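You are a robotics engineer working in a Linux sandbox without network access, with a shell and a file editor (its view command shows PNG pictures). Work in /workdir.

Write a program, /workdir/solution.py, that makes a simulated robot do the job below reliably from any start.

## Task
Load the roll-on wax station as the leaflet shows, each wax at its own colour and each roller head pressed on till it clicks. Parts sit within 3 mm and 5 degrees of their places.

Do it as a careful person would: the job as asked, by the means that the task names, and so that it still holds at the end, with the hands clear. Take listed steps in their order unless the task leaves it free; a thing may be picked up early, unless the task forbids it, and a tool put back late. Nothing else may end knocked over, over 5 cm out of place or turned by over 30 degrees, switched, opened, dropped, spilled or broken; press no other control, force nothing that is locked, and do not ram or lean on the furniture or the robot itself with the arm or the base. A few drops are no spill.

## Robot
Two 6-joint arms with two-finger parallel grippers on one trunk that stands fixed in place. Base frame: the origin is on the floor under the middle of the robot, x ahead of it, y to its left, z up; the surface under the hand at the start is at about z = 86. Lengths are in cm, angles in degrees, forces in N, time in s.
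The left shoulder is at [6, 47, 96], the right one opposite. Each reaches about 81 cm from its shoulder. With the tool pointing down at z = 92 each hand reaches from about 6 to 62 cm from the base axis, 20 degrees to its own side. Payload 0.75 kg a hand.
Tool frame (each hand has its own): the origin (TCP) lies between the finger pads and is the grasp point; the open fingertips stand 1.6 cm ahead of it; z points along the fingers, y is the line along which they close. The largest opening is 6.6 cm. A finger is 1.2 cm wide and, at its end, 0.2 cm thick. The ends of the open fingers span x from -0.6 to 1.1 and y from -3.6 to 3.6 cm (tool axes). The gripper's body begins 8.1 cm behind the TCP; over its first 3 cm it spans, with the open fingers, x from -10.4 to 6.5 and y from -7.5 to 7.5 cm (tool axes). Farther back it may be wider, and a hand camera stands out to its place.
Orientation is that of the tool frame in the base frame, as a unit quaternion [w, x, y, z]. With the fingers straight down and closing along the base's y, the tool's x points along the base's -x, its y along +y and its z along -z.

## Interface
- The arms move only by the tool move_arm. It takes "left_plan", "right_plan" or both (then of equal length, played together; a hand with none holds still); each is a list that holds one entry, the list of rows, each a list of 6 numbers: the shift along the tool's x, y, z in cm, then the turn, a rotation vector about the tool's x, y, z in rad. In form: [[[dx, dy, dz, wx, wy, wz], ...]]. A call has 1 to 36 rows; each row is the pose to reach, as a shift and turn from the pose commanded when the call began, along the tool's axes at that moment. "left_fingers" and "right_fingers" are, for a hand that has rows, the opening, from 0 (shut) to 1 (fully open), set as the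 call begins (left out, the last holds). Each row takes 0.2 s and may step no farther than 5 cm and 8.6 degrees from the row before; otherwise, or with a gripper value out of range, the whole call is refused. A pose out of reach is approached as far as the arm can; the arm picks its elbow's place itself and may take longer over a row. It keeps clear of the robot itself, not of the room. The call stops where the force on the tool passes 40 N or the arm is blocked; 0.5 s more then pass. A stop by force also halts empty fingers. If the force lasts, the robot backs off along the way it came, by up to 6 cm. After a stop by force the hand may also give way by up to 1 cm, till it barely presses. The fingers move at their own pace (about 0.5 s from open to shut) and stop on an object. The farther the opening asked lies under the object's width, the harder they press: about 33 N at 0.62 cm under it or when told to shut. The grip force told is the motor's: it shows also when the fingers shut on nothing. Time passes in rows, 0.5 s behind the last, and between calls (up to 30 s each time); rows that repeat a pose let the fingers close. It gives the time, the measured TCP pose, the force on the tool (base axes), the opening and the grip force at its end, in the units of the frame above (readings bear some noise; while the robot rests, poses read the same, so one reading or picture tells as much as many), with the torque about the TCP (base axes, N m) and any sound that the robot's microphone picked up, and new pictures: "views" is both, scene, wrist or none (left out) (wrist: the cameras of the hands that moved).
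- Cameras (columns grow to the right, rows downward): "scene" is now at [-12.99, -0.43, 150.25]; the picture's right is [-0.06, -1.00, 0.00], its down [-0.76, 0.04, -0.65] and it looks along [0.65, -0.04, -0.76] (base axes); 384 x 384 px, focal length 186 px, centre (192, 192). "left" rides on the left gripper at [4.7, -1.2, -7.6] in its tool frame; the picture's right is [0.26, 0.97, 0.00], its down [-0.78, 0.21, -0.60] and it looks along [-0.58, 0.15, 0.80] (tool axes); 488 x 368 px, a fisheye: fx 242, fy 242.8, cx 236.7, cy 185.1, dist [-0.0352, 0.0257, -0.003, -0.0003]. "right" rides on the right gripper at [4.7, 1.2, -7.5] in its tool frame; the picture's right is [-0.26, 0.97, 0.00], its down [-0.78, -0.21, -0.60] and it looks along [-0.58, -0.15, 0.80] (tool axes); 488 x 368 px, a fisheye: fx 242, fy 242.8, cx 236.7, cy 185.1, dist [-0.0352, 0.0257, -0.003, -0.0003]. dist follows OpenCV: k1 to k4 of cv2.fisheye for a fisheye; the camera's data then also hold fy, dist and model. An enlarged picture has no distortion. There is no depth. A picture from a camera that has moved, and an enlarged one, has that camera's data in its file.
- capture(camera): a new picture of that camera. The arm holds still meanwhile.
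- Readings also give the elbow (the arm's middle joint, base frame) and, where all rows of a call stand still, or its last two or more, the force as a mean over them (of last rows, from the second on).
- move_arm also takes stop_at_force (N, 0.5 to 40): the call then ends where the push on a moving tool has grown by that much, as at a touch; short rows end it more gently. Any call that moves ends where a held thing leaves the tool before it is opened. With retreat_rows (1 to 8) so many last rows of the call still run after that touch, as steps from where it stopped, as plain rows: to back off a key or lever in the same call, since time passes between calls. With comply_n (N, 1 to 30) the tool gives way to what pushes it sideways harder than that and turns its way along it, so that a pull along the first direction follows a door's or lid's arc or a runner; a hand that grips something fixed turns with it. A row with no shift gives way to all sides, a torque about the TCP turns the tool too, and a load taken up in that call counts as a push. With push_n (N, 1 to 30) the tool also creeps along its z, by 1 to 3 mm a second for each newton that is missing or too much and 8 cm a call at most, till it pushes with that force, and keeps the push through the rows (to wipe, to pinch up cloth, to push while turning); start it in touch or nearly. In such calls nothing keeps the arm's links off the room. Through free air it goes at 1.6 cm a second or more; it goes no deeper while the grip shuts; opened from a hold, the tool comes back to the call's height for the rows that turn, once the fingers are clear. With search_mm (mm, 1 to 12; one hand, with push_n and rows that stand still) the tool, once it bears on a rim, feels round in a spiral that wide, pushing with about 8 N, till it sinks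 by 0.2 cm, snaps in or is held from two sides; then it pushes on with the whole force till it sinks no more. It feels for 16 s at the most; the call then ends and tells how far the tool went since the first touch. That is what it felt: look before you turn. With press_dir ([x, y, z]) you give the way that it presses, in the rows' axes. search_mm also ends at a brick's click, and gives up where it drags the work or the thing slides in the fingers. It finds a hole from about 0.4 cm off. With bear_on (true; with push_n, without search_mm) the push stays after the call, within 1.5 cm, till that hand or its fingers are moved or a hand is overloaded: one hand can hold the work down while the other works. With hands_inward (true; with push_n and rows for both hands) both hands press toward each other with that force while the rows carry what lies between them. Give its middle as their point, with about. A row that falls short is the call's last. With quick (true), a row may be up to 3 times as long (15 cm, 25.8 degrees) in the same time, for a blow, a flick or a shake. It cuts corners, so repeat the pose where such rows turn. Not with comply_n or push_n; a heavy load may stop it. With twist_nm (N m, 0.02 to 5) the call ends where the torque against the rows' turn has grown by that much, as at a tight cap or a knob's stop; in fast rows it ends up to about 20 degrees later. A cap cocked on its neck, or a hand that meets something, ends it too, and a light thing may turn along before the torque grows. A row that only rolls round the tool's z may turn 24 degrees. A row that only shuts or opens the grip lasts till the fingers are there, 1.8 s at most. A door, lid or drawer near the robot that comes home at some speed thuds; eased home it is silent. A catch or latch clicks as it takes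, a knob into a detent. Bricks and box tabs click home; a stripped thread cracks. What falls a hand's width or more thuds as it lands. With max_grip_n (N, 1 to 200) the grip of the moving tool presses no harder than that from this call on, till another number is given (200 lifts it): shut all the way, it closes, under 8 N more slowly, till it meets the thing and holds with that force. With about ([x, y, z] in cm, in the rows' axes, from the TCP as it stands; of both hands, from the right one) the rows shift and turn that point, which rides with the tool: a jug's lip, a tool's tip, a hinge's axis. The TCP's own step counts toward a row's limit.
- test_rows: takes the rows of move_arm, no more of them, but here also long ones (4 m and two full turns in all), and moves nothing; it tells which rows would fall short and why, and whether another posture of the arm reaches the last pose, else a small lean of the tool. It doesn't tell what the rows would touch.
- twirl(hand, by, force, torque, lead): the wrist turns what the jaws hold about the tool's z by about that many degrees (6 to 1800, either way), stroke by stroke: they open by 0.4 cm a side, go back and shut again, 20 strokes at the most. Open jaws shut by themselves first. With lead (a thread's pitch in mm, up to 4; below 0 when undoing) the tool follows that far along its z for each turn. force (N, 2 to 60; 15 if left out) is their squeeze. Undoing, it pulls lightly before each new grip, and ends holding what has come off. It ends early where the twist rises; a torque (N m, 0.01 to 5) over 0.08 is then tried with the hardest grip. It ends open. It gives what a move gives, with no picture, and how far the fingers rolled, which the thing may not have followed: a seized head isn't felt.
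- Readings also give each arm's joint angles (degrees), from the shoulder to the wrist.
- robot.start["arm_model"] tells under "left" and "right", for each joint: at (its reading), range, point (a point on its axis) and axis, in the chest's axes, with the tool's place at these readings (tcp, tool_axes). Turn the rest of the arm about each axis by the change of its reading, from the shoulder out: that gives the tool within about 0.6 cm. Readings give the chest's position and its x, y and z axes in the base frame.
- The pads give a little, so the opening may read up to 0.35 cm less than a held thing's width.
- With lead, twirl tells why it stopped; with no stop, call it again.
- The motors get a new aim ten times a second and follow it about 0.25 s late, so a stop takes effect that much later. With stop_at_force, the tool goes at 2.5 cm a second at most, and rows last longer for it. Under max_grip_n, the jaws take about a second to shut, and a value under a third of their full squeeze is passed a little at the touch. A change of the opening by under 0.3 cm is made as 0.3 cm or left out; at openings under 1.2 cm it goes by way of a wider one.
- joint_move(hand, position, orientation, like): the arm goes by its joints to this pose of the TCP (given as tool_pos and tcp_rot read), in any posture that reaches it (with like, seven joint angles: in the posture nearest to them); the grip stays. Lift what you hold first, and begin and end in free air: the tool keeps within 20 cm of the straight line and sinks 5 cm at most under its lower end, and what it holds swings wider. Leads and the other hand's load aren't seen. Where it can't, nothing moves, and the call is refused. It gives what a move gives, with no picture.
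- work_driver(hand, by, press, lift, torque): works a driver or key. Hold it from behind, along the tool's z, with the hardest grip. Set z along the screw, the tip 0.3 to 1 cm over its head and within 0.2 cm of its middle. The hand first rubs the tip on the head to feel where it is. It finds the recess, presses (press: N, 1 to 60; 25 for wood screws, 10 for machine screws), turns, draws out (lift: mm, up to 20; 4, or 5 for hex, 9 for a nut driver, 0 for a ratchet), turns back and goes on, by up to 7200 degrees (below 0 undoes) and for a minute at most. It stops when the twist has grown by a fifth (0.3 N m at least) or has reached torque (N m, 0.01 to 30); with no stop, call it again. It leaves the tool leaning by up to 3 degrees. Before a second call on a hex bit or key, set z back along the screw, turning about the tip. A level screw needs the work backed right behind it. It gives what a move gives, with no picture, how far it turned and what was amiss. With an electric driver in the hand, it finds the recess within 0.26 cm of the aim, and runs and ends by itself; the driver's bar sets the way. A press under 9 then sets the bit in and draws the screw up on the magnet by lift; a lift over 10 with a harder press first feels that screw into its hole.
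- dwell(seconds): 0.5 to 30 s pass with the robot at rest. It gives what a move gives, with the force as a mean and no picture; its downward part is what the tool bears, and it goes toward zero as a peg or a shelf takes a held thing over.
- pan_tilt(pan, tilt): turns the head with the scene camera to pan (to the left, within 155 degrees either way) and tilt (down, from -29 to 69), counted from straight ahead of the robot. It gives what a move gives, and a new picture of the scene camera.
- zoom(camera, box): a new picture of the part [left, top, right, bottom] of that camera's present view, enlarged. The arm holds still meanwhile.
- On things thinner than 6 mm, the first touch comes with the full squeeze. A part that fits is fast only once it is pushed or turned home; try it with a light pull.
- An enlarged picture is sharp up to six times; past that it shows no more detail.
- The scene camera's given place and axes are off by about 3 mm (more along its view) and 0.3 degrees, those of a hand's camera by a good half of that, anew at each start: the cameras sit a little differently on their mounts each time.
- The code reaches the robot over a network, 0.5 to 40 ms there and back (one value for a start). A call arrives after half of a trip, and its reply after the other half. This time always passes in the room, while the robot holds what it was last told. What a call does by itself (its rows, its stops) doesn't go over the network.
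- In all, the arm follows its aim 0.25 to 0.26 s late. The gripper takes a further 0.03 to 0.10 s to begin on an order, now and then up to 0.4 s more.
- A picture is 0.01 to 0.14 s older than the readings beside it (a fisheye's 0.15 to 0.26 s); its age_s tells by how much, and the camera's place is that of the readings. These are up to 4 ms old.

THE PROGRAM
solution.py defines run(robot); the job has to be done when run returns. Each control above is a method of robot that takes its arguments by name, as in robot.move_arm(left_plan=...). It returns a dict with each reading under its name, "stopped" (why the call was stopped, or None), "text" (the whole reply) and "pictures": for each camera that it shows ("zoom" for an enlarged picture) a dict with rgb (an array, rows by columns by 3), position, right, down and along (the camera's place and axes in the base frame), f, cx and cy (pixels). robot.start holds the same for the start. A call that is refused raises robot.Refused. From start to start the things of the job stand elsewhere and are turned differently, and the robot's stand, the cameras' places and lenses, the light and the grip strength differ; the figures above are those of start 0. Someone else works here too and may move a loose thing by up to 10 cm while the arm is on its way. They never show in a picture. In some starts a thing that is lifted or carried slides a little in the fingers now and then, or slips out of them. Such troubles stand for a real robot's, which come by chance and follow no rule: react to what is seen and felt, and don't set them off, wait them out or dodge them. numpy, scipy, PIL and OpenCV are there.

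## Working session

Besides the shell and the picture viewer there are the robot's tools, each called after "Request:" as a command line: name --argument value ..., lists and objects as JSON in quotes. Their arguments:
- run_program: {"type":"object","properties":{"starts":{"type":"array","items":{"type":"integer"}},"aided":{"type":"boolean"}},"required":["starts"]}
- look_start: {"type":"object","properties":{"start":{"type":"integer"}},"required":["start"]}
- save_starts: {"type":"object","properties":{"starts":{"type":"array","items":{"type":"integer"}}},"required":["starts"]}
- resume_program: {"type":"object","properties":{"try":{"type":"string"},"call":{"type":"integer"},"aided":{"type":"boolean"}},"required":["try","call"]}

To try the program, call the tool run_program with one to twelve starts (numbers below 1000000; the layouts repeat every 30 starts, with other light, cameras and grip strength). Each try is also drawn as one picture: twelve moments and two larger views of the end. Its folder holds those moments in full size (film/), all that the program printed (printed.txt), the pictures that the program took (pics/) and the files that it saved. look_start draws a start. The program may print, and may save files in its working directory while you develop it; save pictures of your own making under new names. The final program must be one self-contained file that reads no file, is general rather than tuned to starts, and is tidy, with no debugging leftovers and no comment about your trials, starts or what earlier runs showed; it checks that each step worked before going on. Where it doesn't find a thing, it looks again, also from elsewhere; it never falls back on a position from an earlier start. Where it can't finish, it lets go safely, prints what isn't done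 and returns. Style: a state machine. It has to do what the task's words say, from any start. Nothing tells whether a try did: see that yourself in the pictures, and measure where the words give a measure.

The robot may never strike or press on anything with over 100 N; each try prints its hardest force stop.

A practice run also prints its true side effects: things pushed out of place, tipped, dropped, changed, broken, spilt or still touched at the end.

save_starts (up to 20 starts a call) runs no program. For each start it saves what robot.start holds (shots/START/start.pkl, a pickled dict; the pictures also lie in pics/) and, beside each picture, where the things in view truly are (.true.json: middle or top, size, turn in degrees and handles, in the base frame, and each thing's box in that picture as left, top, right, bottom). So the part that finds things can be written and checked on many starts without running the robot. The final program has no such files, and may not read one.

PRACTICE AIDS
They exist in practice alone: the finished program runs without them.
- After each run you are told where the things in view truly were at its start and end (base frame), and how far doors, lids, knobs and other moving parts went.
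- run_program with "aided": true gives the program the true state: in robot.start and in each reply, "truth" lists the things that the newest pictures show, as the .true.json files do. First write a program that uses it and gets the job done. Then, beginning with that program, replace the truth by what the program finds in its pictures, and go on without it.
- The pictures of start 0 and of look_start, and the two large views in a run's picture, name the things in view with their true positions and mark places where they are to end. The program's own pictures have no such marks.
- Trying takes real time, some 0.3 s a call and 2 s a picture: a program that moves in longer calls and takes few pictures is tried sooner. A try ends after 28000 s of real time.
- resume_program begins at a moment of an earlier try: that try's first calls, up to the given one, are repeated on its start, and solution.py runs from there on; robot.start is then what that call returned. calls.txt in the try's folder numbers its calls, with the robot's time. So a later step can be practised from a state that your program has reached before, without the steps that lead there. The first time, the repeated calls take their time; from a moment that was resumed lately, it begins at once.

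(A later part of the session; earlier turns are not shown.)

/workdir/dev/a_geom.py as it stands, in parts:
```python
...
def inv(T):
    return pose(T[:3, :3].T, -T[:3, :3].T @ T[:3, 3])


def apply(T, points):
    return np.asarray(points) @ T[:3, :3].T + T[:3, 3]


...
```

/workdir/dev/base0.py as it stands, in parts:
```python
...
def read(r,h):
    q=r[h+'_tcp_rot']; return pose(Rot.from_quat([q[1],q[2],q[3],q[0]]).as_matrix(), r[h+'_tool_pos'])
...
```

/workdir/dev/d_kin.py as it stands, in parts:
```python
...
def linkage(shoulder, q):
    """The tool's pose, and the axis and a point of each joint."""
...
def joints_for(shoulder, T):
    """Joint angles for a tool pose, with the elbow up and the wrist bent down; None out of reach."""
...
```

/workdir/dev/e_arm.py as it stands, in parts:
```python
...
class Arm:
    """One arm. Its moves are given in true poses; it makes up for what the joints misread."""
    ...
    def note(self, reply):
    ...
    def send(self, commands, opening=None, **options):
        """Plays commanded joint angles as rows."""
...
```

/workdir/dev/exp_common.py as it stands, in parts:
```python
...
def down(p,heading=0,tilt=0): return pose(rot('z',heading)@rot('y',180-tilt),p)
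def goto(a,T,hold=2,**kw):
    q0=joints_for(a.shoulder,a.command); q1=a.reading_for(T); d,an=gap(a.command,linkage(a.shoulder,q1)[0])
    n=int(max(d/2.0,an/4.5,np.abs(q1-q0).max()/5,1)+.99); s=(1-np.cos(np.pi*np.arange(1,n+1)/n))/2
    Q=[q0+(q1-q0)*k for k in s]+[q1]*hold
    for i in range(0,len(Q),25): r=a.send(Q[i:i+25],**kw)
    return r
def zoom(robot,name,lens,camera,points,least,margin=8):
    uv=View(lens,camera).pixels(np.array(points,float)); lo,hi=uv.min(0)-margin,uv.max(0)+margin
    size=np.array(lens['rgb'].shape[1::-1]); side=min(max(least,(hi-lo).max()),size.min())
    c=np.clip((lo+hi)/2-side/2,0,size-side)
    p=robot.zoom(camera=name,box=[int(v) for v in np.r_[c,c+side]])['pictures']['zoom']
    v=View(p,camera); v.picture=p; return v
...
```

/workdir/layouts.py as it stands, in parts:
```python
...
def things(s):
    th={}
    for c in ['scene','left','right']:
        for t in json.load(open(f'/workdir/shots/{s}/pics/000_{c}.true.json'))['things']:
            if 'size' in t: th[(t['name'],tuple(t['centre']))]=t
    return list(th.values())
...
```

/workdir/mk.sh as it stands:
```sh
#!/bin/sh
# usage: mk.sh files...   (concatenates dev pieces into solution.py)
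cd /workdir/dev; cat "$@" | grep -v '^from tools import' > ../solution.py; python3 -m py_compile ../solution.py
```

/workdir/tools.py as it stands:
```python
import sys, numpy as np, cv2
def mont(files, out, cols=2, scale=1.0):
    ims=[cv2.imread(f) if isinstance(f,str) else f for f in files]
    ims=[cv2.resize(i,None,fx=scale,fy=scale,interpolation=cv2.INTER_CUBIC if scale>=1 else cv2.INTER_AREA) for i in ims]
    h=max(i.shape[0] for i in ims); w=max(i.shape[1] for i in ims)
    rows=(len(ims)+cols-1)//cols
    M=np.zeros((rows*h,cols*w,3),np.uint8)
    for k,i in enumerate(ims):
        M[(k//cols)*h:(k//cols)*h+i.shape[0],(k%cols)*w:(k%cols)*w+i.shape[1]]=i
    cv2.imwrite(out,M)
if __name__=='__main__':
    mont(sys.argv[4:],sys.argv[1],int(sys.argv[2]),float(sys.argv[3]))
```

View /workdir/v/a.png

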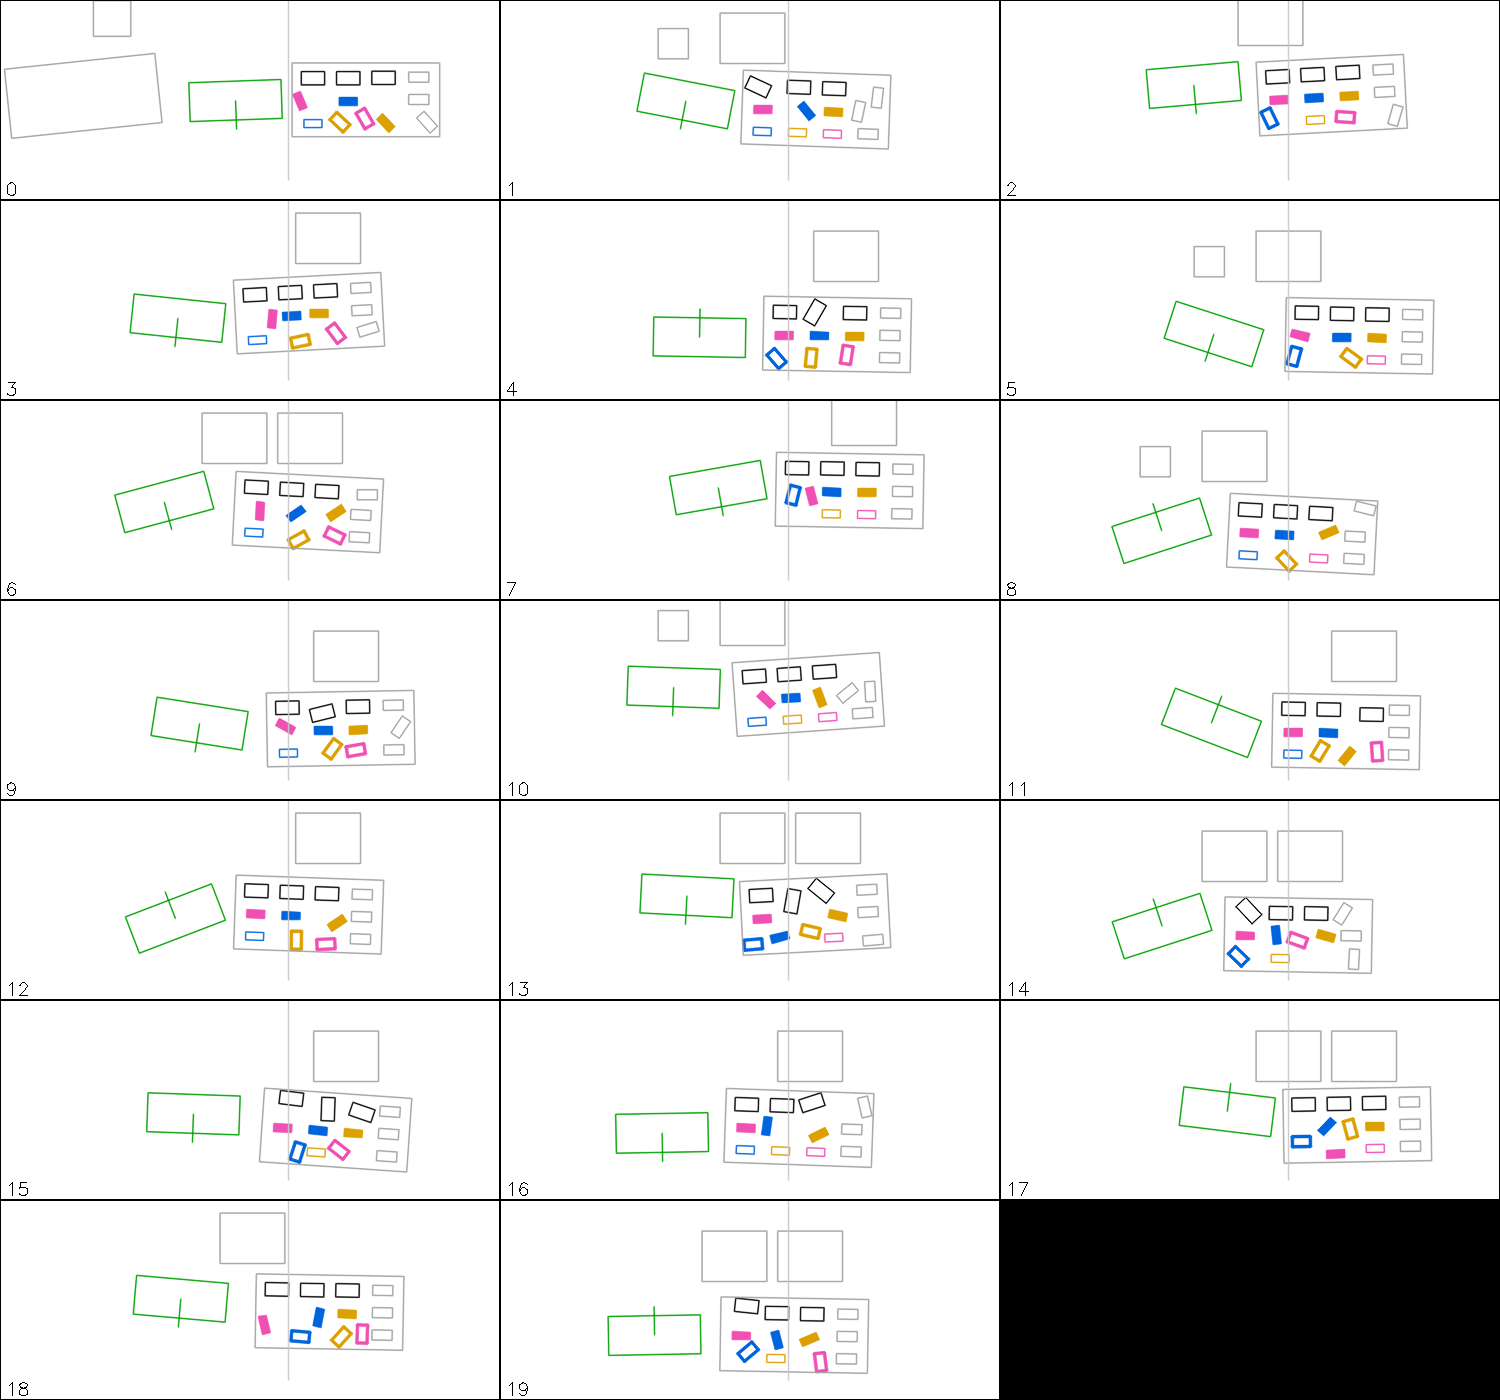

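```bash
cd /workdir; python3 -c "
from tools import mont
import glob
f=sorted(glob.glob('runs/003_start0/pics/*zoom.png')); print(f)
mont(f,'v/a.png',4,1.0)
from layouts import things
for s in range(20): print(s,[(t['name'][:5],t['yaw']) for t in things(s) if 'refill' in t['name'] or 'cartr' in t['name']])
"
```

```text
['runs/003_start0/pics/001_zoom.png', 'runs/003_start0/pics/002_zoom.png', 'runs/003_start0/pics/003_zoom.png', 'runs/003_start0/pics/004_zoom.png', 'runs/003_start0/pics/006_zoom.png', 'runs/003_start0/pics/007_zoom.png', 'runs/003_start0/pics/008_zoom.png']
0 [('cartr', -90.0), ('honey', 43.0), ('cartr', -90.0), ('rose ', 22.0), ('cartr', -90.0), ('azule', -90.0)]
1 [('cartr', -115.0), ('honey', -92.0), ('cartr', -92.0), ('rose ', -92.0), ('cartr', -92.0), ('azule', -141.0)]
2 [('cartr', -87.0), ('honey', -87.0), ('cartr', -87.0), ('rose ', -87.0), ('cartr', -87.0), ('azule', -87.0)]
3 [('cartr', -87.0), ('honey', -90.0), ('cartr', -87.0), ('rose ', -5.0), ('cartr', -87.0), ('azule', -87.0)]
4 [('cartr', -91.0), ('honey', -91.0), ('cartr', 150.0), ('rose ', -91.0), ('cartr', -91.0), ('azule', -91.0)]
5 [('cartr', -91.0), ('honey', -91.0), ('cartr', -91.0), ('rose ', 76.0), ('cartr', -91.0), ('azule', -91.0)]
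6 [('cartr', -93.0), ('honey', -57.0), ('cartr', -93.0), ('rose ', 177.0), ('cartr', -93.0), ('azule', -55.0)]
7 [('cartr', -91.0), ('honey', -91.0), ('cartr', -91.0), ('rose ', 14.0), ('cartr', -91.0), ('azule', -91.0)]
8 [('cartr', -93.0), ('honey', -67.0), ('cartr', -93.0), ('rose ', -93.0), ('cartr', -93.0), ('azule', -93.0)]
9 [('cartr', -89.0), ('honey', -89.0), ('cartr', -76.0), ('rose ', -117.0), ('cartr', -89.0), ('azule', -89.0)]
10 [('cartr', -86.0), ('honey', 21.0), ('cartr', -86.0), ('rose ', 46.0), ('cartr', -86.0), ('azule', -86.0)]
11 [('cartr', -91.0), ('honey', -39.0), ('cartr', -91.0), ('rose ', -91.0), ('cartr', 89.0), ('azule', -91.0)]
12 [('cartr', -92.0), ('honey', 124.0), ('cartr', -92.0), ('rose ', -92.0), ('cartr', -92.0), ('azule', -92.0)]
13 [('cartr', -87.0), ('honey', -102.0), ('cartr', -10.0), ('rose ', -87.0), ('cartr', 51.0), ('azule', 105.0)]
14 [('cartr', 43.0), ('honey', -106.0), ('cartr', -91.0), ('rose ', -91.0), ('cartr', -91.0), ('azule', 6.0)]
15 [('cartr', 83.0), ('honey', -94.0), ('cartr', 178.0), ('rose ', -94.0), ('cartr', 71.0), ('azule', -94.0)]
16 [('cartr', -92.0), ('honey', 116.0), ('cartr', -92.0), ('rose ', -92.0), ('cartr', -72.0), ('azule', -8.0)]
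17 [('cartr', -89.0), ('honey', -89.0), ('cartr', -89.0), ('rose ', -88.0), ('cartr', -89.0), ('azule', 137.0)]
18 [('cartr', -91.0), ('honey', -91.0), ('cartr', -91.0), ('rose ', 13.0), ('cartr', -91.0), ('azule', 169.0)]
19 [('cartr', -96.0), ('honey', -67.0), ('cartr', -91.0), ('rose ', -91.0), ('cartr', -91.0), ('azule', -166.0)]
```

View /workdir/v/a.png

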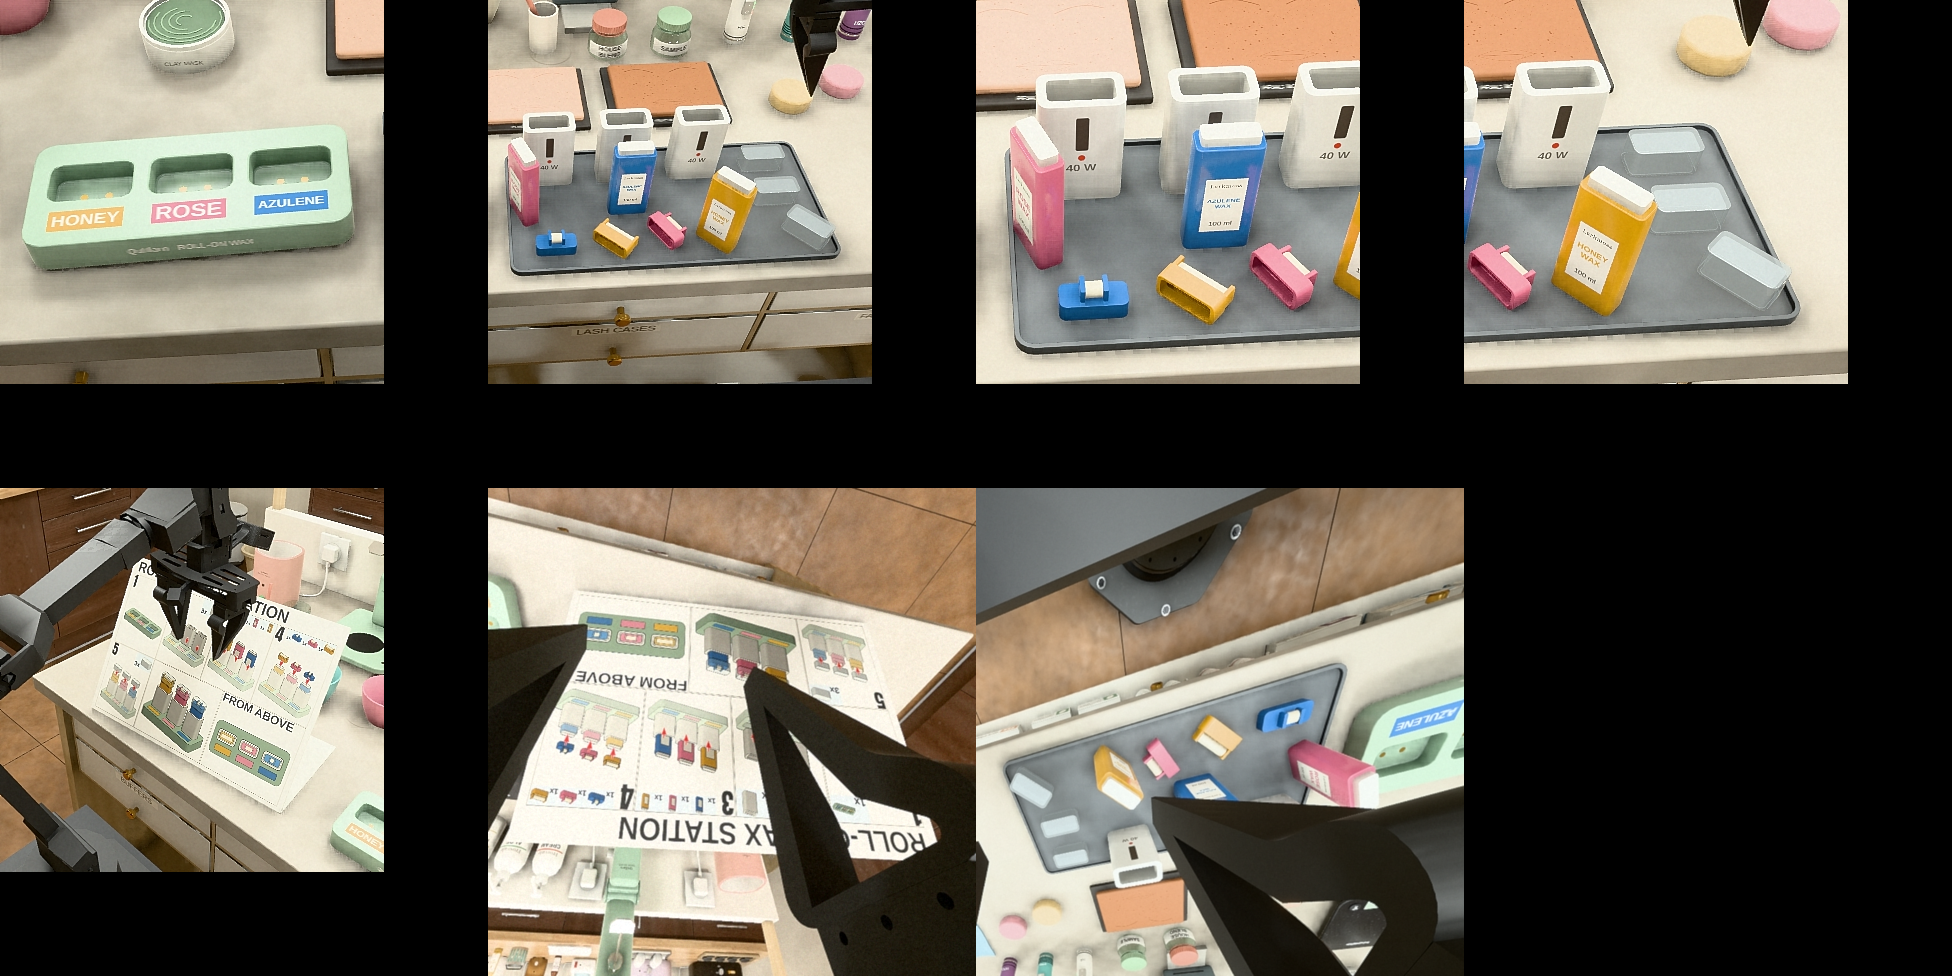

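```bash
cd /workdir; python3 -c "
from tools import mont
import pickle,json,cv2,numpy as np
ims=[]
for s in (11,15,13):
    st=pickle.load(open(f'shots/{s}/start.pkl','rb'))
    th=json.load(open(f'shots/{s}/pics/000_scene.true.json'))['things']
    b=[t['box'] for t in th if 'tray' in t['name']][0]
    im=st['pictures']['scene']['rgb'][b[1]-25:b[3],b[0]-5:b[2]+5,::-1]
    ims.append(cv2.resize(im,None,fx=5,fy=5,interpolation=cv2.INTER_CUBIC))
mont(ims,'v/a.png',3,1.0)
"
```

```text
(no output)
```

View /workdir/v/a.png

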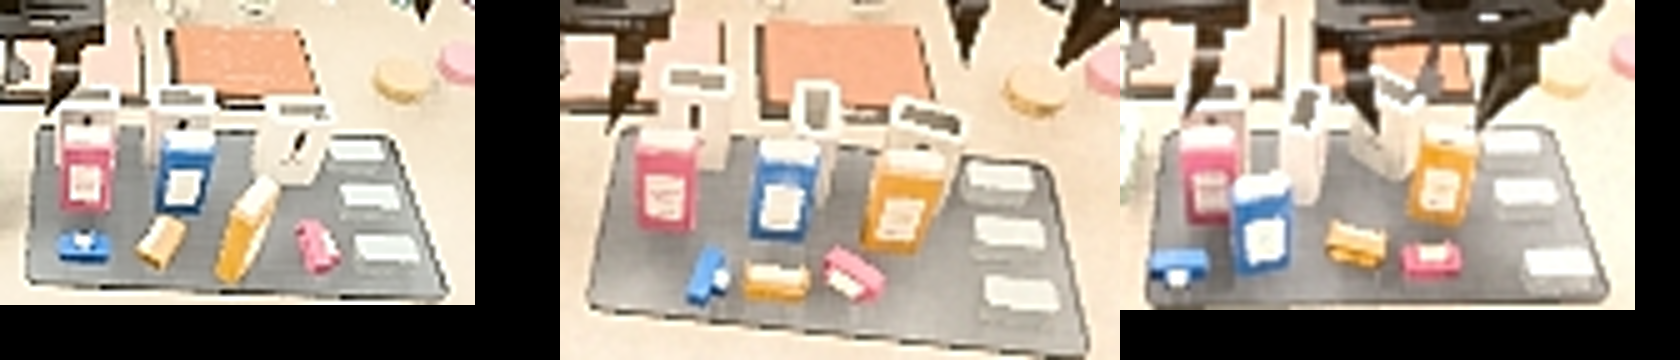

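```bash
cd /workdir/dev; cat > t9.py <<'EOF'
exec(open('a_geom.py').read()+open('d_kin.py').read())
import pickle
np.set_printoptions(precision=2,suppress=True,linewidth=170)
st,log=pickle.load(open('../runs/007_start3/log.pkl','rb'))
for side in ('left','right'):
    sh=np.array(st['arm_model'][side]['point'][1])+st['chest position']; print(sh)
    A=[];b=[]
    for s,tag,qc,q,T,M,P,F in log:
        if s!=side: continue
        T,ax,pt=linkage(sh,q)
        J=np.r_[np.cross(ax,T[:3,3]-pt).T/100,ax.T]
        G=np.linalg.inv(J.T)[:3]
        A.append(np.c_[G*np.radians(qc-q),G]); b.append(F)
    A=np.concatenate(A);b=np.concatenate(b)
    x=np.linalg.lstsq(A,b,rcond=None)[0]; print(side,x,np.std(A@x-b),np.std(b))
    x=np.linalg.lstsq(A[:,:6],b,rcond=None)[0]; print(side,x,np.std(A[:,:6]@x-b))
EOF
python3 t9.py; cat ../runs/005_start0/printed.txt | head -60; cat ../runs/006_start0/printed.txt | head -40
```

```text
[ 6.01 47.   96.  ]
left [-115.44 -145.28 -181.15 -177.14   49.91   42.7    -0.04    0.75   -0.03    2.51    0.55   -0.16] 1.6770175092789883 5.025480888518388
left [-111.74 -204.29 -125.91   29.64  -68.53   51.91] 1.8807930041209344
[  6.01 -47.    96.  ]
right [ 106.41 -233.81  -90.49  211.65   61.74  -78.86   -5.42   -0.55   -0.07    5.48   -0.91    6.12] 3.1860271496441173 7.460662088504825
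right [ -38.88 -204.39 -113.47  141.3    82.56   -6.25] 3.613306042751247
left t 1.8 cmd [ 25.  35. 116.] err [-0.11  0.07 -0.11  0.25  0.05  0.09] F [-3.8, 3.1, -6.2] q [32.4, -22.4, 0.0, 93.2, -0.2, 109.4, 2.4] w 6.59 
right t 3.8 cmd [ 30. -15. 108.] err [-0.11 -0.32 -0.03 -0.46  0.46 -0.  ] F [-5.9, -8.4, -3.9] q [52.9, 8.0, 0.0, 76.0, 0.1, 96.7, 52.9] w 6.59 
right t 7.3 cmd [ 30. -15. 108.] err [ 0.01 -0.08  0.   -0.16  0.16 -0.32] F [-1.9, -3.2, 0.2] q [53.1, 8.3, 0.0, 75.8, 0.0, 96.3, -36.7] w 6.59 
right t 9.3 cmd [ 30. -15. 108.] err [ 0.19  0.03 -0.44 -1.03  0.36 -0.04] F [8.3, 6.2, 3.8] q [38.7, -8.8, 0.0, 105.4, 34.1, 61.5, -62.0] w 6.59 
real 7.2657225131988525
right t 13.3 cmd [ 30. -15. 108.] err [ 0.04 -0.07 -0.08 -0.46 -0.34  0.11] F [-6.9, -8.6, -6.4] q [53.2, 8.2, 0.0, 76.0, -0.4, 96.0, 53.0] w 6.59 
right t 15.1 cmd [ 42. -26. 103.] err [-0.07 -0.09  0.17 -0.34 -0.11 -0.34] F [-3.2, -1.5, 2.6] q [30.4, 11.1, 0.0, 81.1, -0.3, 87.9, 30.6] w 6.59 
right t 17.3 cmd [ 42. -26. 103.] err [-0.06  0.04 -0.03 -0.09  0.21 -0.33] F [-1.5, -0.5, 1.0] q [30.3, 11.4, 0.0, 81.1, 0.0, 87.8, -14.4] w 6.59 
right t 19.8 cmd [ 42. -26. 103.] err [ 0.11  0.13 -0.52 -0.54  0.91 -0.  ] F [11.5, 5.6, 2.5] q [21.7, 6.7, 0.0, 90.6, 18.8, 76.9, -71.6] w 6.59 
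right t 21.3 cmd [ 38. -17. 103.] err [ 0.16  0.07 -0.57 -1.    0.76  0.29] F [11.5, 6.7, 1.9] q [32.1, 5.5, 0.0, 94.9, 27.1, 66.5, -66.1] w 6.59 
right t 22.9 cmd [ 38. -10. 103.] err [-0.26 -0.18 -0.19 -0.24  0.54  0.07] F [-7.1, -8.4, -2.2] q [46.4, 6.7, 0.0, 92.8, 8.8, 52.1, -17.3] w 6.59 
right t 25.9 cmd [ 36. -37. 105.] err [ 0.25  0.25 -0.41  0.34  0.57  0.23] F [6.8, 3.0, -1.0] q [18.4, -7.2, 0.0, 100.8, 0.5, 86.9, 18.2] w 6.59 
right t 27.3 cmd [ 36. -37.  95.] err [-0.01  0.25  0.36  0.46  0.    0.11] F [-0.2, 0.3, 4.4] q [18.5, -4.2, 0.0, 115.7, 0.5, 68.3, 18.2] w 6.59 
real 26.208825826644897
right t 28.7 cmd [ 36. -37. 106.] err [-0.08  0.11 -0.74  0.11  1.15  0.11] F [0.5, 0.5, -6.2] q [18.4, -7.5, 0.0, 100.0, 0.5, 88.6, 18.2] w 6.59 
right t 30.2 cmd [ 36. -30. 106.] err [-0.16 -0.16 -0.12  0.16  0.28 -0.68] F [-8.2, -5.2, -5.7] q [29.3, -3.1, 0.0, 93.9, 0.3, 89.4, 0.0] w 6.59 
right t 30.9 cmd [ 36.1 -30.  106. ] err [-0.25 -0.07 -0.03  0.3   0.2  -0.57] F [-7.2, -4.5, -4.5] q [29.4, -3.1, 0.0, 93.7, 0.3, 89.4, -0.2] w 6.59 
right t 31.7 cmd [ 36.2 -30.  106. ] err [-0.28 -0.04 -0.05  0.19  0.17 -0.2 ] F [-7.8, -3.8, -4.1] q [29.4, -2.9, 0.0, 93.6, 0.3, 89.4, -0.4] w 6.59 
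right t 32.4 cmd [ 36.3 -30.  106. ] err [-0.26  0.03  0.01  0.36 -0.02 -0.2 ] F [-7.9, -4.2, -5.4] q [29.4, -2.8, 0.0, 93.3, 0.3, 89.4, -0.4] w 6.59 
right t 33.1 cmd [ 36.4 -30.  106. ] err [-0.26  0.02 -0.02  0.33  0.09 -0.09] F [-8.6, -3.1, -4.6] q [29.3, -2.6, 0.0, 93.2, 0.3, 89.4, -0.6] w 6.59 
right t 33.9 cmd [ 36.5 -30.  106. ] err [-0.25  0.07 -0.02  0.22  0.06 -0.09] F [-7.9, -4.3, -4.4] q [29.3, -2.4, 0.0, 92.9, 0.2, 89.4, -0.6] w 6.59 
right t 34.6 cmd [ 36.6 -30.  106. ] err [-0.29  0.05 -0.06  0.22  0.06 -0.09] F [-8.3, -4.3, -4.6] q [29.2, -2.3, 0.0, 92.8, 0.2, 89.4, -0.7] w 6.59 
right t 35.3 cmd [ 36.7 -30.  106. ] err [-0.33  0.04 -0.08  0.22  0.06 -0.09] F [-7.5, -3.1, -4.9] q [29.1, -2.2, 0.0, 92.8, 0.2, 89.4, -0.8] w 6.59 
right t 36.0 cmd [ 36.8 -30.  106. ] err [-0.21  0.02 -0.02  0.25 -0.05 -0.2 ] F [-8.2, -4.2, -4.8] q [28.9, -1.9, 0.0, 92.3, 0.2, 89.4, -1.0] w 6.59 
right t 36.8 cmd [ 36.7 -30.  106. ] err [-0.1   0.02 -0.01  0.25 -0.05 -0.2 ] F [-4.5, -2.2, -2.5] q [28.9, -1.9, 0.0, 92.3, 0.2, 89.4, -1.0] w 6.59 
right t 37.5 cmd [ 36.6 -30.  106. ] err [ 0.    0.02 -0.01  0.25 -0.05 -0.2 ] F [-1.9, 0.4, 0.3] q [28.9, -1.9, 0.0, 92.3, 0.2, 89.4, -1.0] w 6.59 
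right t 38.2 cmd [ 36.5 -30.  106. ] err [ 0.1   0.02 -0.02  0.25 -0.05 -0.2 ] F [3.1, 1.5, 1.9] q [28.9, -1.9, 0.0, 92.3, 0.2, 89.4, -1.0] w 6.59 
right t 39.0 cmd [ 36.4 -30.  106. ] err [ 0.19  0.   -0.04  0.22  0.06 -0.2 ] F [6.0, 2.2, 4.5] q [28.9, -1.9, 0.0, 92.4, 0.2, 89.4, -1.0] w 6.59 
right t 39.7 cmd [ 36.3 -30.  106. ] err [ 0.22 -0.03 -0.19  0.08  0.14 -0.2 ] F [7.0, 4.2, 4.5] q [28.9, -1.9, 0.0, 92.6, 0.2, 89.4, -1.0] w 6.59 
right t 40.4 cmd [ 36.2 -30.  106. ] err [ 0.27  0.02 -0.22  0.05  0.25 -0.2 ] F [8.0, 4.2, 2.6] q [29.1, -1.9, 0.0, 92.7, 0.2, 89.4, -0.8] w 6.59 
right t 41.2 cmd [ 36.1 -30.  106. ] err [ 0.28  0.02 -0.29  0.02  0.36 -0.09] F [8.8, 4.2, 2.6] q [29.1, -1.9, 0.0, 92.9, 0.2, 89.4, -0.8] w 6.59 
right t 41.9 cmd [ 36. -30. 106.] err [ 0.31  0.07 -0.36 -0.01  0.47 -0.09] F [10.0, 5.2, 2.6] q [29.2, -1.9, 0.0, 93.0, 0.2, 89.4, -0.7] w 6.59 
right t 42.6 cmd [ 36.  -29.9 106. ] err [ 0.28 -0.01 -0.36 -0.01  0.47 -0.09] F [9.1, 5.4, 3.7] q [29.3, -1.9, 0.0, 93.0, 0.2, 89.4, -0.6] w 6.59 
right t 43.4 cmd [ 36.  -29.8 106. ] err [ 0.22 -0.02 -0.36 -0.01  0.47 -0.09] F [7.8, 3.1, 2.3] q [29.5, -2.0, 0.0, 93.0, 0.2, 89.4, -0.4] w 6.59 
right t 44.1 cmd [ 36.  -29.7 106. ] err [ 0.17 -0.05 -0.36 -0.01  0.47 -0.2 ] F [4.8, 1.9, 0.8] q [29.6, -2.0, 0.0, 93.0, 0.2, 89.4, -0.2] w 6.59 
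right t 44.8 cmd [ 36.  -29.6 106. ] err [ 0.13 -0.08 -0.36 -0.01  0.47 -0.2 ] F [3.9, 2.3, 0.3] q [29.8, -2.0, 0.0, 93.1, 0.2, 89.4, -0.1] w 6.59 
right t 45.5 cmd [ 36.  -29.5 106. ] err [ 0.08 -0.1  -0.33 -0.01  0.47 -0.2 ] F [-0.6, -1.1, -2.4] q [29.9, -2.0, 0.0, 93.0, 0.2, 89.4, 0.0] w 6.59 
right t 46.3 cmd [ 36.  -29.4 106. ] err [ 0.03 -0.12 -0.34 -0.01  0.47 -0.2 ] F [-0.7, -1.6, -3.5] q [30.1, -2.0, 0.0, 93.0, 0.2, 89.4, 0.2] w 6.59 
right t 47.0 cmd [ 36.  -29.3 106. ] err [ 0.01 -0.14 -0.29 -0.01  0.47 -0.2 ] F [-3.9, -3.8, -4.6] q [30.2, -2.0, 0.0, 93.0, 0.2, 89.4, 0.3] w 6.59 
right t 47.7 cmd [ 36.  -29.2 106. ] err [ 0.01 -0.1  -0.19  0.08  0.14 -0.09] F [-6.1, -2.8, -6.2] q [30.4, -2.0, 0.0, 92.8, 0.2, 89.4, 0.5] w 6.59 
right t 48.5 cmd [ 36.  -29.3 106. ] err [ 0.01  0.   -0.18  0.08  0.14 -0.09] F [-5.2, -2.4, -4.2] q [30.4, -2.0, 0.0, 92.8, 0.2, 89.4, 0.5] w 6.59 
right t 49.2 cmd [ 36.  -29.4 106. ] err [ 0.02  0.1  -0.18  0.08  0.14 -0.09] F [-1.1, 0.2, -0.4] q [30.4, -2.0, 0.0, 92.7, 0.2, 89.4, 0.5] w 6.59 
right t 49.9 cmd [ 36.  -29.5 106. ] err [ 0.02  0.2  -0.18  0.08  0.14 -0.09] F [0.8, 1.6, 0.7] q [30.4, -2.0, 0.0, 92.7, 0.2, 89.4, 0.5] w 6.59 
right t 50.7 cmd [ 36.  -29.6 106. ] err [ 0.03  0.24 -0.16  0.08  0.14 -0.09] F [2.1, 1.7, -1.6] q [30.3, -2.0, 0.0, 92.7, 0.2, 89.4, 0.4] w 6.59 
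right t 51.4 cmd [ 36.  -29.7 106. ] err [ 0.05  0.24 -0.25  0.02  0.36 -0.2 ] F [7.7, 4.9, 4.2] q [30.1, -2.0, 0.0, 92.9, 0.2, 89.4, 0.2] w 6.59 
right t 52.1 cmd [ 36.  -29.8 106. ] err [ 0.06  0.25 -0.29 -0.01  0.47 -0.2 ] F [9.4, 5.5, 2.5] q [30.0, -2.0, 0.0, 93.0, 0.2, 89.4, 0.1] w 6.59 
right t 52.9 cmd [ 36.  -29.9 106. ] err [ 0.08  0.24 -0.27 -0.01  0.47 -0.2 ] F [7.7, 6.1, 2.3] q [29.8, -2.0, 0.0, 93.0, 0.2, 89.4, -0.1] w 6.59 
right t 53.6 cmd [ 36. -30. 106.] err [ 0.15  0.27 -0.29 -0.01  0.47 -0.09] F [8.9, 6.6, 3.2] q [29.7, -2.0, 0.0, 93.0, 0.2, 89.4, -0.2] w 6.59 
right t 54.3 cmd [ 36.  -30.  106.1] err [ 0.15  0.26 -0.39 -0.01  0.47 -0.09] F [8.6, 5.2, 2.0] q [29.7, -2.0, 0.0, 93.0, 0.2, 89.4, -0.2] w 6.59 
right t 55.0 cmd [ 36.  -30.  106.2] err [ 0.14  0.25 -0.49 -0.01  0.47 -0.09] F [7.6, 4.2, -0.2] q [29.7, -2.1, 0.0, 93.1, 0.2, 89.4, -0.2] w 6.59 
right t 55.8 cmd [ 36.  -30.  106.3] err [ 0.08  0.2  -0.59 -0.18  0.66 -0.09] F [4.7, 3.0, -2.1] q [29.7, -2.1, 0.0, 93.1, 0.2, 89.6, -0.2] w 6.59 
right t 56.5 cmd [ 36.  -30.  106.4] err [ 0.02  0.16 -0.67 -0.21  0.77 -0.09] F [4.6, 2.5, -3.0] q [29.7, -2.1, 0.0, 93.0, 0.2, 89.9, -0.3] w 6.59 
right t 57.2 cmd [ 36.  -30.  106.5] err [-0.01  0.15 -0.69 -0.21  0.77 -0.09] F [-0.1, 0.9, -6.2] q [29.7, -2.1, 0.0, 92.9, 0.2, 90.1, -0.3] w 6.59 
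right t 58.0 cmd [ 36.  -30.  106.6] err [-0.02  0.13 -0.73 -0.24  0.89 -0.09] F [1.4, 0.2, -5.2] q [29.6, -2.1, 0.0, 92.8, 0.2, 90.3, -0.3] w 6.59 
right t 58.7 cmd [ 36.  -30.  106.7] err [-0.05  0.11 -0.68 -0.38  0.97 -0.09] F [1.1, 1.5, -6.4] q [29.6, -2.1, 0.0, 92.6, 0.2, 90.6, -0.3] w 6.59 
right t 59.4 cmd [ 36.  -30.  106.8] err [-0.04  0.11 -0.7  -0.38  0.97 -0.09] F [1.0, 0.8, -5.9] q [29.6, -2.1, 0.0, 92.3, 0.2, 90.8, -0.3] w 6.59 
right t 60.2 cmd [ 36.  -30.  106.7] err [-0.04  0.11 -0.57 -0.24  0.89 -0.09] F [3.9, 2.5, -3.3] q [29.6, -2.2, 0.0, 92.3, 0.2, 90.8, -0.3] w 6.59 
right t 60.9 cmd [ 36.  -30.  106.6] err [-0.04  0.11 -0.46 -0.24  0.89 -0.09] F [5.4, 3.0, 0.3] q [29.6, -2.2, 0.0, 92.3, 0.2, 90.8, -0.3] w 6.59 
right t 61.6 cmd [ 36.  -30.  106.5] err [ 0.01  0.14 -0.35 -0.18  0.66 -0.09] F [8.0, 4.8, 3.8] q [29.6, -2.2, 0.0, 92.3, 0.2, 90.6, -0.3] w 6.59 
right t 62.4 cmd [ 36.  -30.  106.4] err [ 0.05  0.17 -0.24 -0.04  0.58 -0.09] F [7.7, 5.2, 4.4] q [29.6, -2.2, 0.0, 92.3, 0.2, 90.5, -0.3] w 6.59 
left t 1.9 cmd [ 28.  30. 116.] err [-0.18  0.16 -0.22  0.42  0.24 -0.13] F [-6.1, 4.7, -7.6] q [37.8, -12.8, 0.0, 85.0, -0.2, 108.3, 7.6] w 6.59 
left t 4.0 cmd [ 42.  22. 100.] err [-0.31  0.16 -0.18  0.62  0.55 -0.13] F [-10.8, 7.1, -3.0] q [35.0, 16.0, 0.0, 80.6, -0.3, 84.3, 4.8] w 6.59 
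left t 6.8 cmd [42. 15. 98.] err [-0.12  0.21 -0.13  0.88 -0.12 -0.23] F [-5.7, 3.3, 1.9] q [35.2, 17.1, 0.0, 84.7, 16.7, 67.8, -60.1] w 6.59 
left t 9.8 cmd [42. 14. 96.] err [-0.09  0.31 -0.34  0.64  0.21 -0.07] F [-9.6, 9.0, -2.8] q [44.1, 21.0, 0.0, 81.6, -4.6, 69.0, 25.3] w 6.59 
left t 12.2 cmd [ 41.  10. 100.] err [ 0.07 -0.05 -1.27  1.74  0.6  -0.35] F [9.0, -8.6, 0.5] q [41.4, 14.8, 0.0, 89.0, 16.8, 52.4, -36.5] w 6.59 
left t 14.0 cmd [ 36.  -5. 101.] err [-0.15  0.22 -0.7   0.9   0.33 -0.31] F [-7.2, 14.3, -3.4] q [60.0, 26.7, 0.0, 69.5, 0.0, 49.9, -0.4] w 6.59 
left t 16.9 cmd [ 30.  25. 108.] err [ 0.23 -0.32 -0.28  0.78 -0.07 -0.19] F [7.1, -7.4, 4.0] q [44.4, -11.7, 0.0, 100.2, -3.0, 82.4, 14.3] w 6.59 
right t 21.0 cmd [ 30. -15. 112.] err [-0.17 -0.06  0.18 -0.23 -0.13  0.12] F [-1.8, -1.2, 1.9] q [38.9, -10.1, 0.0, 98.3, 32.4, 67.8, -57.3] w 6.59 
right t 23.7 cmd [ 30.   0. 112.] err [ 0.   -0.06  0.33 -0.44 -0.7   0.23] F [1.2, -0.3, 3.9] q [48.1, 6.1, 0.0, 109.2, 114.9, 48.1, -84.0] w 6.59 
right t 27.3 cmd [ 30.   0. 112.] err [ 0.14 -0.01  0.03 -0.21 -0.77 -0.35] F [1.3, 1.1, 3.8] q [48.2, 6.5, 0.0, 109.5, 116.2, 48.1, 4.7] w 6.59 
right t 28.9 cmd [ 30.   0. 112.] err [ 0.13  0.02 -0.01 -0.28 -0.07 -0.32] F [-0.2, -1.9, -0.7] q [48.2, 6.5, 0.0, 109.5, 116.1, 48.0, 5.4] w 2.35 
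right t 30.4 cmd [ 30.   0. 112.] err [ 0.16  0.02  0.01 -0.21 -0.25 -0.35] F [1.1, -1.1, 1.3] q [48.2, 6.5, 0.0, 109.5, 116.3, 48.0, 5.1] w 6.53 
right t 35.6 cmd [ 30. -15. 112.] err [ 0.26  0.08 -0.37 -0.57  0.93 -0.44] F [9.5, 6.8, 4.9] q [38.4, -9.0, 0.0, 98.1, 32.9, 67.8, -57.2] w 6.53 
right t 38.7 cmd [ 30. -15. 106.] err [-0.04 -0.16 -0.07  0.02 -0.22 -0.01] F [-3.5, -8.6, -4.4] q [59.3, -3.1, 0.0, 96.2, -13.3, 71.6, 41.7] w 6.53 
right t 39.8 cmd [ 34.  -8. 103.] err [-0.2  -0.25 -0.04 -0.54  0.14  0.14] F [-5.8, -8.8, -2.3] q [59.6, 12.8, 0.0, 81.3, -13.4, 71.2, 42.1] w 6.53 
right t 41.2 cmd [34. -8. 94.] err [-0.1   0.05  0.4  -0.02 -0.11  0.1 ] F [-0.5, 0.6, 4.8] q [59.7, 16.5, 0.0, 92.9, -15.4, 55.9, 46.5] w 6.53 
right t 42.6 cmd [ 34. -13.  93.] err [-0.07  0.26 -0.72 -0.87  0.55  0.31] F [6.2, 11.4, -3.4] q [58.3, 14.5, 0.0, 100.0, -20.0, 57.3, 67.4] w 6.53 
right t 44.1 cmd [ 34. -13. 103.] err [-0.02  0.01 -1.14 -1.37  0.66 -0.13] F [1.0, 2.5, -5.7] q [58.2, 9.6, 0.0, 87.9, -17.8, 74.1, 61.7] w 6.53 
right t 46.1 cmd [ 48. -26. 101.] err [-0.05 -0.11 -0.14 -0.04  0.23 -0.08] F [-12.8, -5.9, -6.0] q [26.4, 22.4, 0.0, 68.8, 0.2, 89.0, 6.5] w 6.53 
right t 48.9 cmd [ 48. -16. 101.] err [-0.07 -0.33 -0.1  -0.5   0.44 -0.64] F [-10.3, -7.2, -1.6] q [30.6, 23.6, 0.0, 69.1, 15.2, 75.1, -51.2] w 6.53 
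right t 50.1 cmd [ 41. -16. 101.] err [ 0.3   0.01 -0.8  -1.    0.81  0.02] F [12.2, 8.5, 0.8] q [34.0, 11.2, 0.0, 89.9, 19.4, 63.5, -52.2] w 6.53 
right t 53.5 cmd [ 36. -27. 102.] err [ 0.11  0.25 -0.57 -0.23  0.8   0.69] F [6.8, 5.7, -2.0] q [33.8, 1.8, 0.0, 96.6, 0.3, 82.5, 33.0] w 6.53 
right t 54.9 cmd [ 36. -38. 103.] err [-0.08  0.29 -0.18  0.15  0.66 -0.21] F [8.2, 3.7, 2.8] q [21.6, -19.8, 0.0, 118.6, -7.7, 63.4, 24.1] w 6.53 
right t 56.3 cmd [ 36.  -38.   91.5] err [ 0.03  0.03  0.3   0.4  -0.02 -0.6 ] F [0.3, -1.3, 4.6] q [24.2, -15.9, 0.0, 141.3, -24.8, 29.2, 44.0] w 6.53 
right t 57.9 cmd [ 36. -38. 106.] err [-0.23  0.04 -0.24 -0.01  0.02  0.11] F [-6.7, -1.9, -4.7] q [18.9, -15.3, 0.0, 107.3, -3.3, 78.5, 19.1] w 6.53 
```

```bash
cd /workdir/dev; cat > x2.py <<'EOF'
def run(robot):
    a=Arm(robot,'left'); log=[]
    T=down([38,26,108],-90,20)
    goto(a,T)
    def rec(tag):
        qc=joints_for(a.shoulder,a.command); Tq,ax,pt=linkage(a.shoulder,a.q)
        J=np.r_[np.cross(ax,Tq[:3,3]-pt).T/100,ax.T]; tau=J.T@np.r_[a.force,a.reply['left_moment']]
        log.append((tag,qc,a.q,tau,a.read,a.command))
    rec('pre'); print('lag before sync',log[-1][1]-a.q)
    x,y,z,w=Rotation.from_matrix(a.command[:3,:3]).as_quat()
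    r=robot.joint_move(hand='left',position=a.command[:3,3].tolist(),orientation=[w,x,y,z]); a.note(r); print(r['text']); rec('sync'); print('lag after',log[-1][1]-a.q)
    q0=joints_for(a.shoulder,a.command)
    def dither(q,n=8,amp=np.array([.5,1.2,1.0,.7,.7,.5])):
        return [q+amp*(-1)**(k//2)*(1-k//2*2/n) for k in range(n)]+[q]
    for j in range(5):
        a.send(dither(q0,12)); rec('dith'); qa=a.q.copy(); out=[]
        lead=[.0,.1,.1,0,0][j]
        for k in range(1,15):
            q=q0.copy(); q[j]+=lead+k*.06; a.send([q]); rec(f's{j}'); out.append(a.q[j]-qa[j])
        print('joint',j,np.array(out),'others',a.q-qa)
    tip=lambda T: apply(T,[3.5,0,9])
    rng=np.random.default_rng(0)
    for name in ('approach','dither','dither16'):
        for k in range(8):
            q=q0+rng.normal(size=6)*(.1 if k>2 else 0)
            if name=='approach':
                b=np.array([.8,-2.0,1.5,1.,1.,1.]); a.send([q+b,q+b,q+.6*b,q+.3*b,q+.1*b,q])
            else: a.send(dither(q,8 if name=='dither' else 16))
            rec(name); print(name,'lag',q-a.q,'tip mm',10*(tip(a.read)-tip(a.command)))
    pickle.dump(log,open('log.pkl','wb'))
EOF
cd ..; ./mk.sh a_geom.py b_parts.py c_vision.py d_kin.py e_arm.py dbg.py exp_common.py x2.py
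```

```text
(no output)
```

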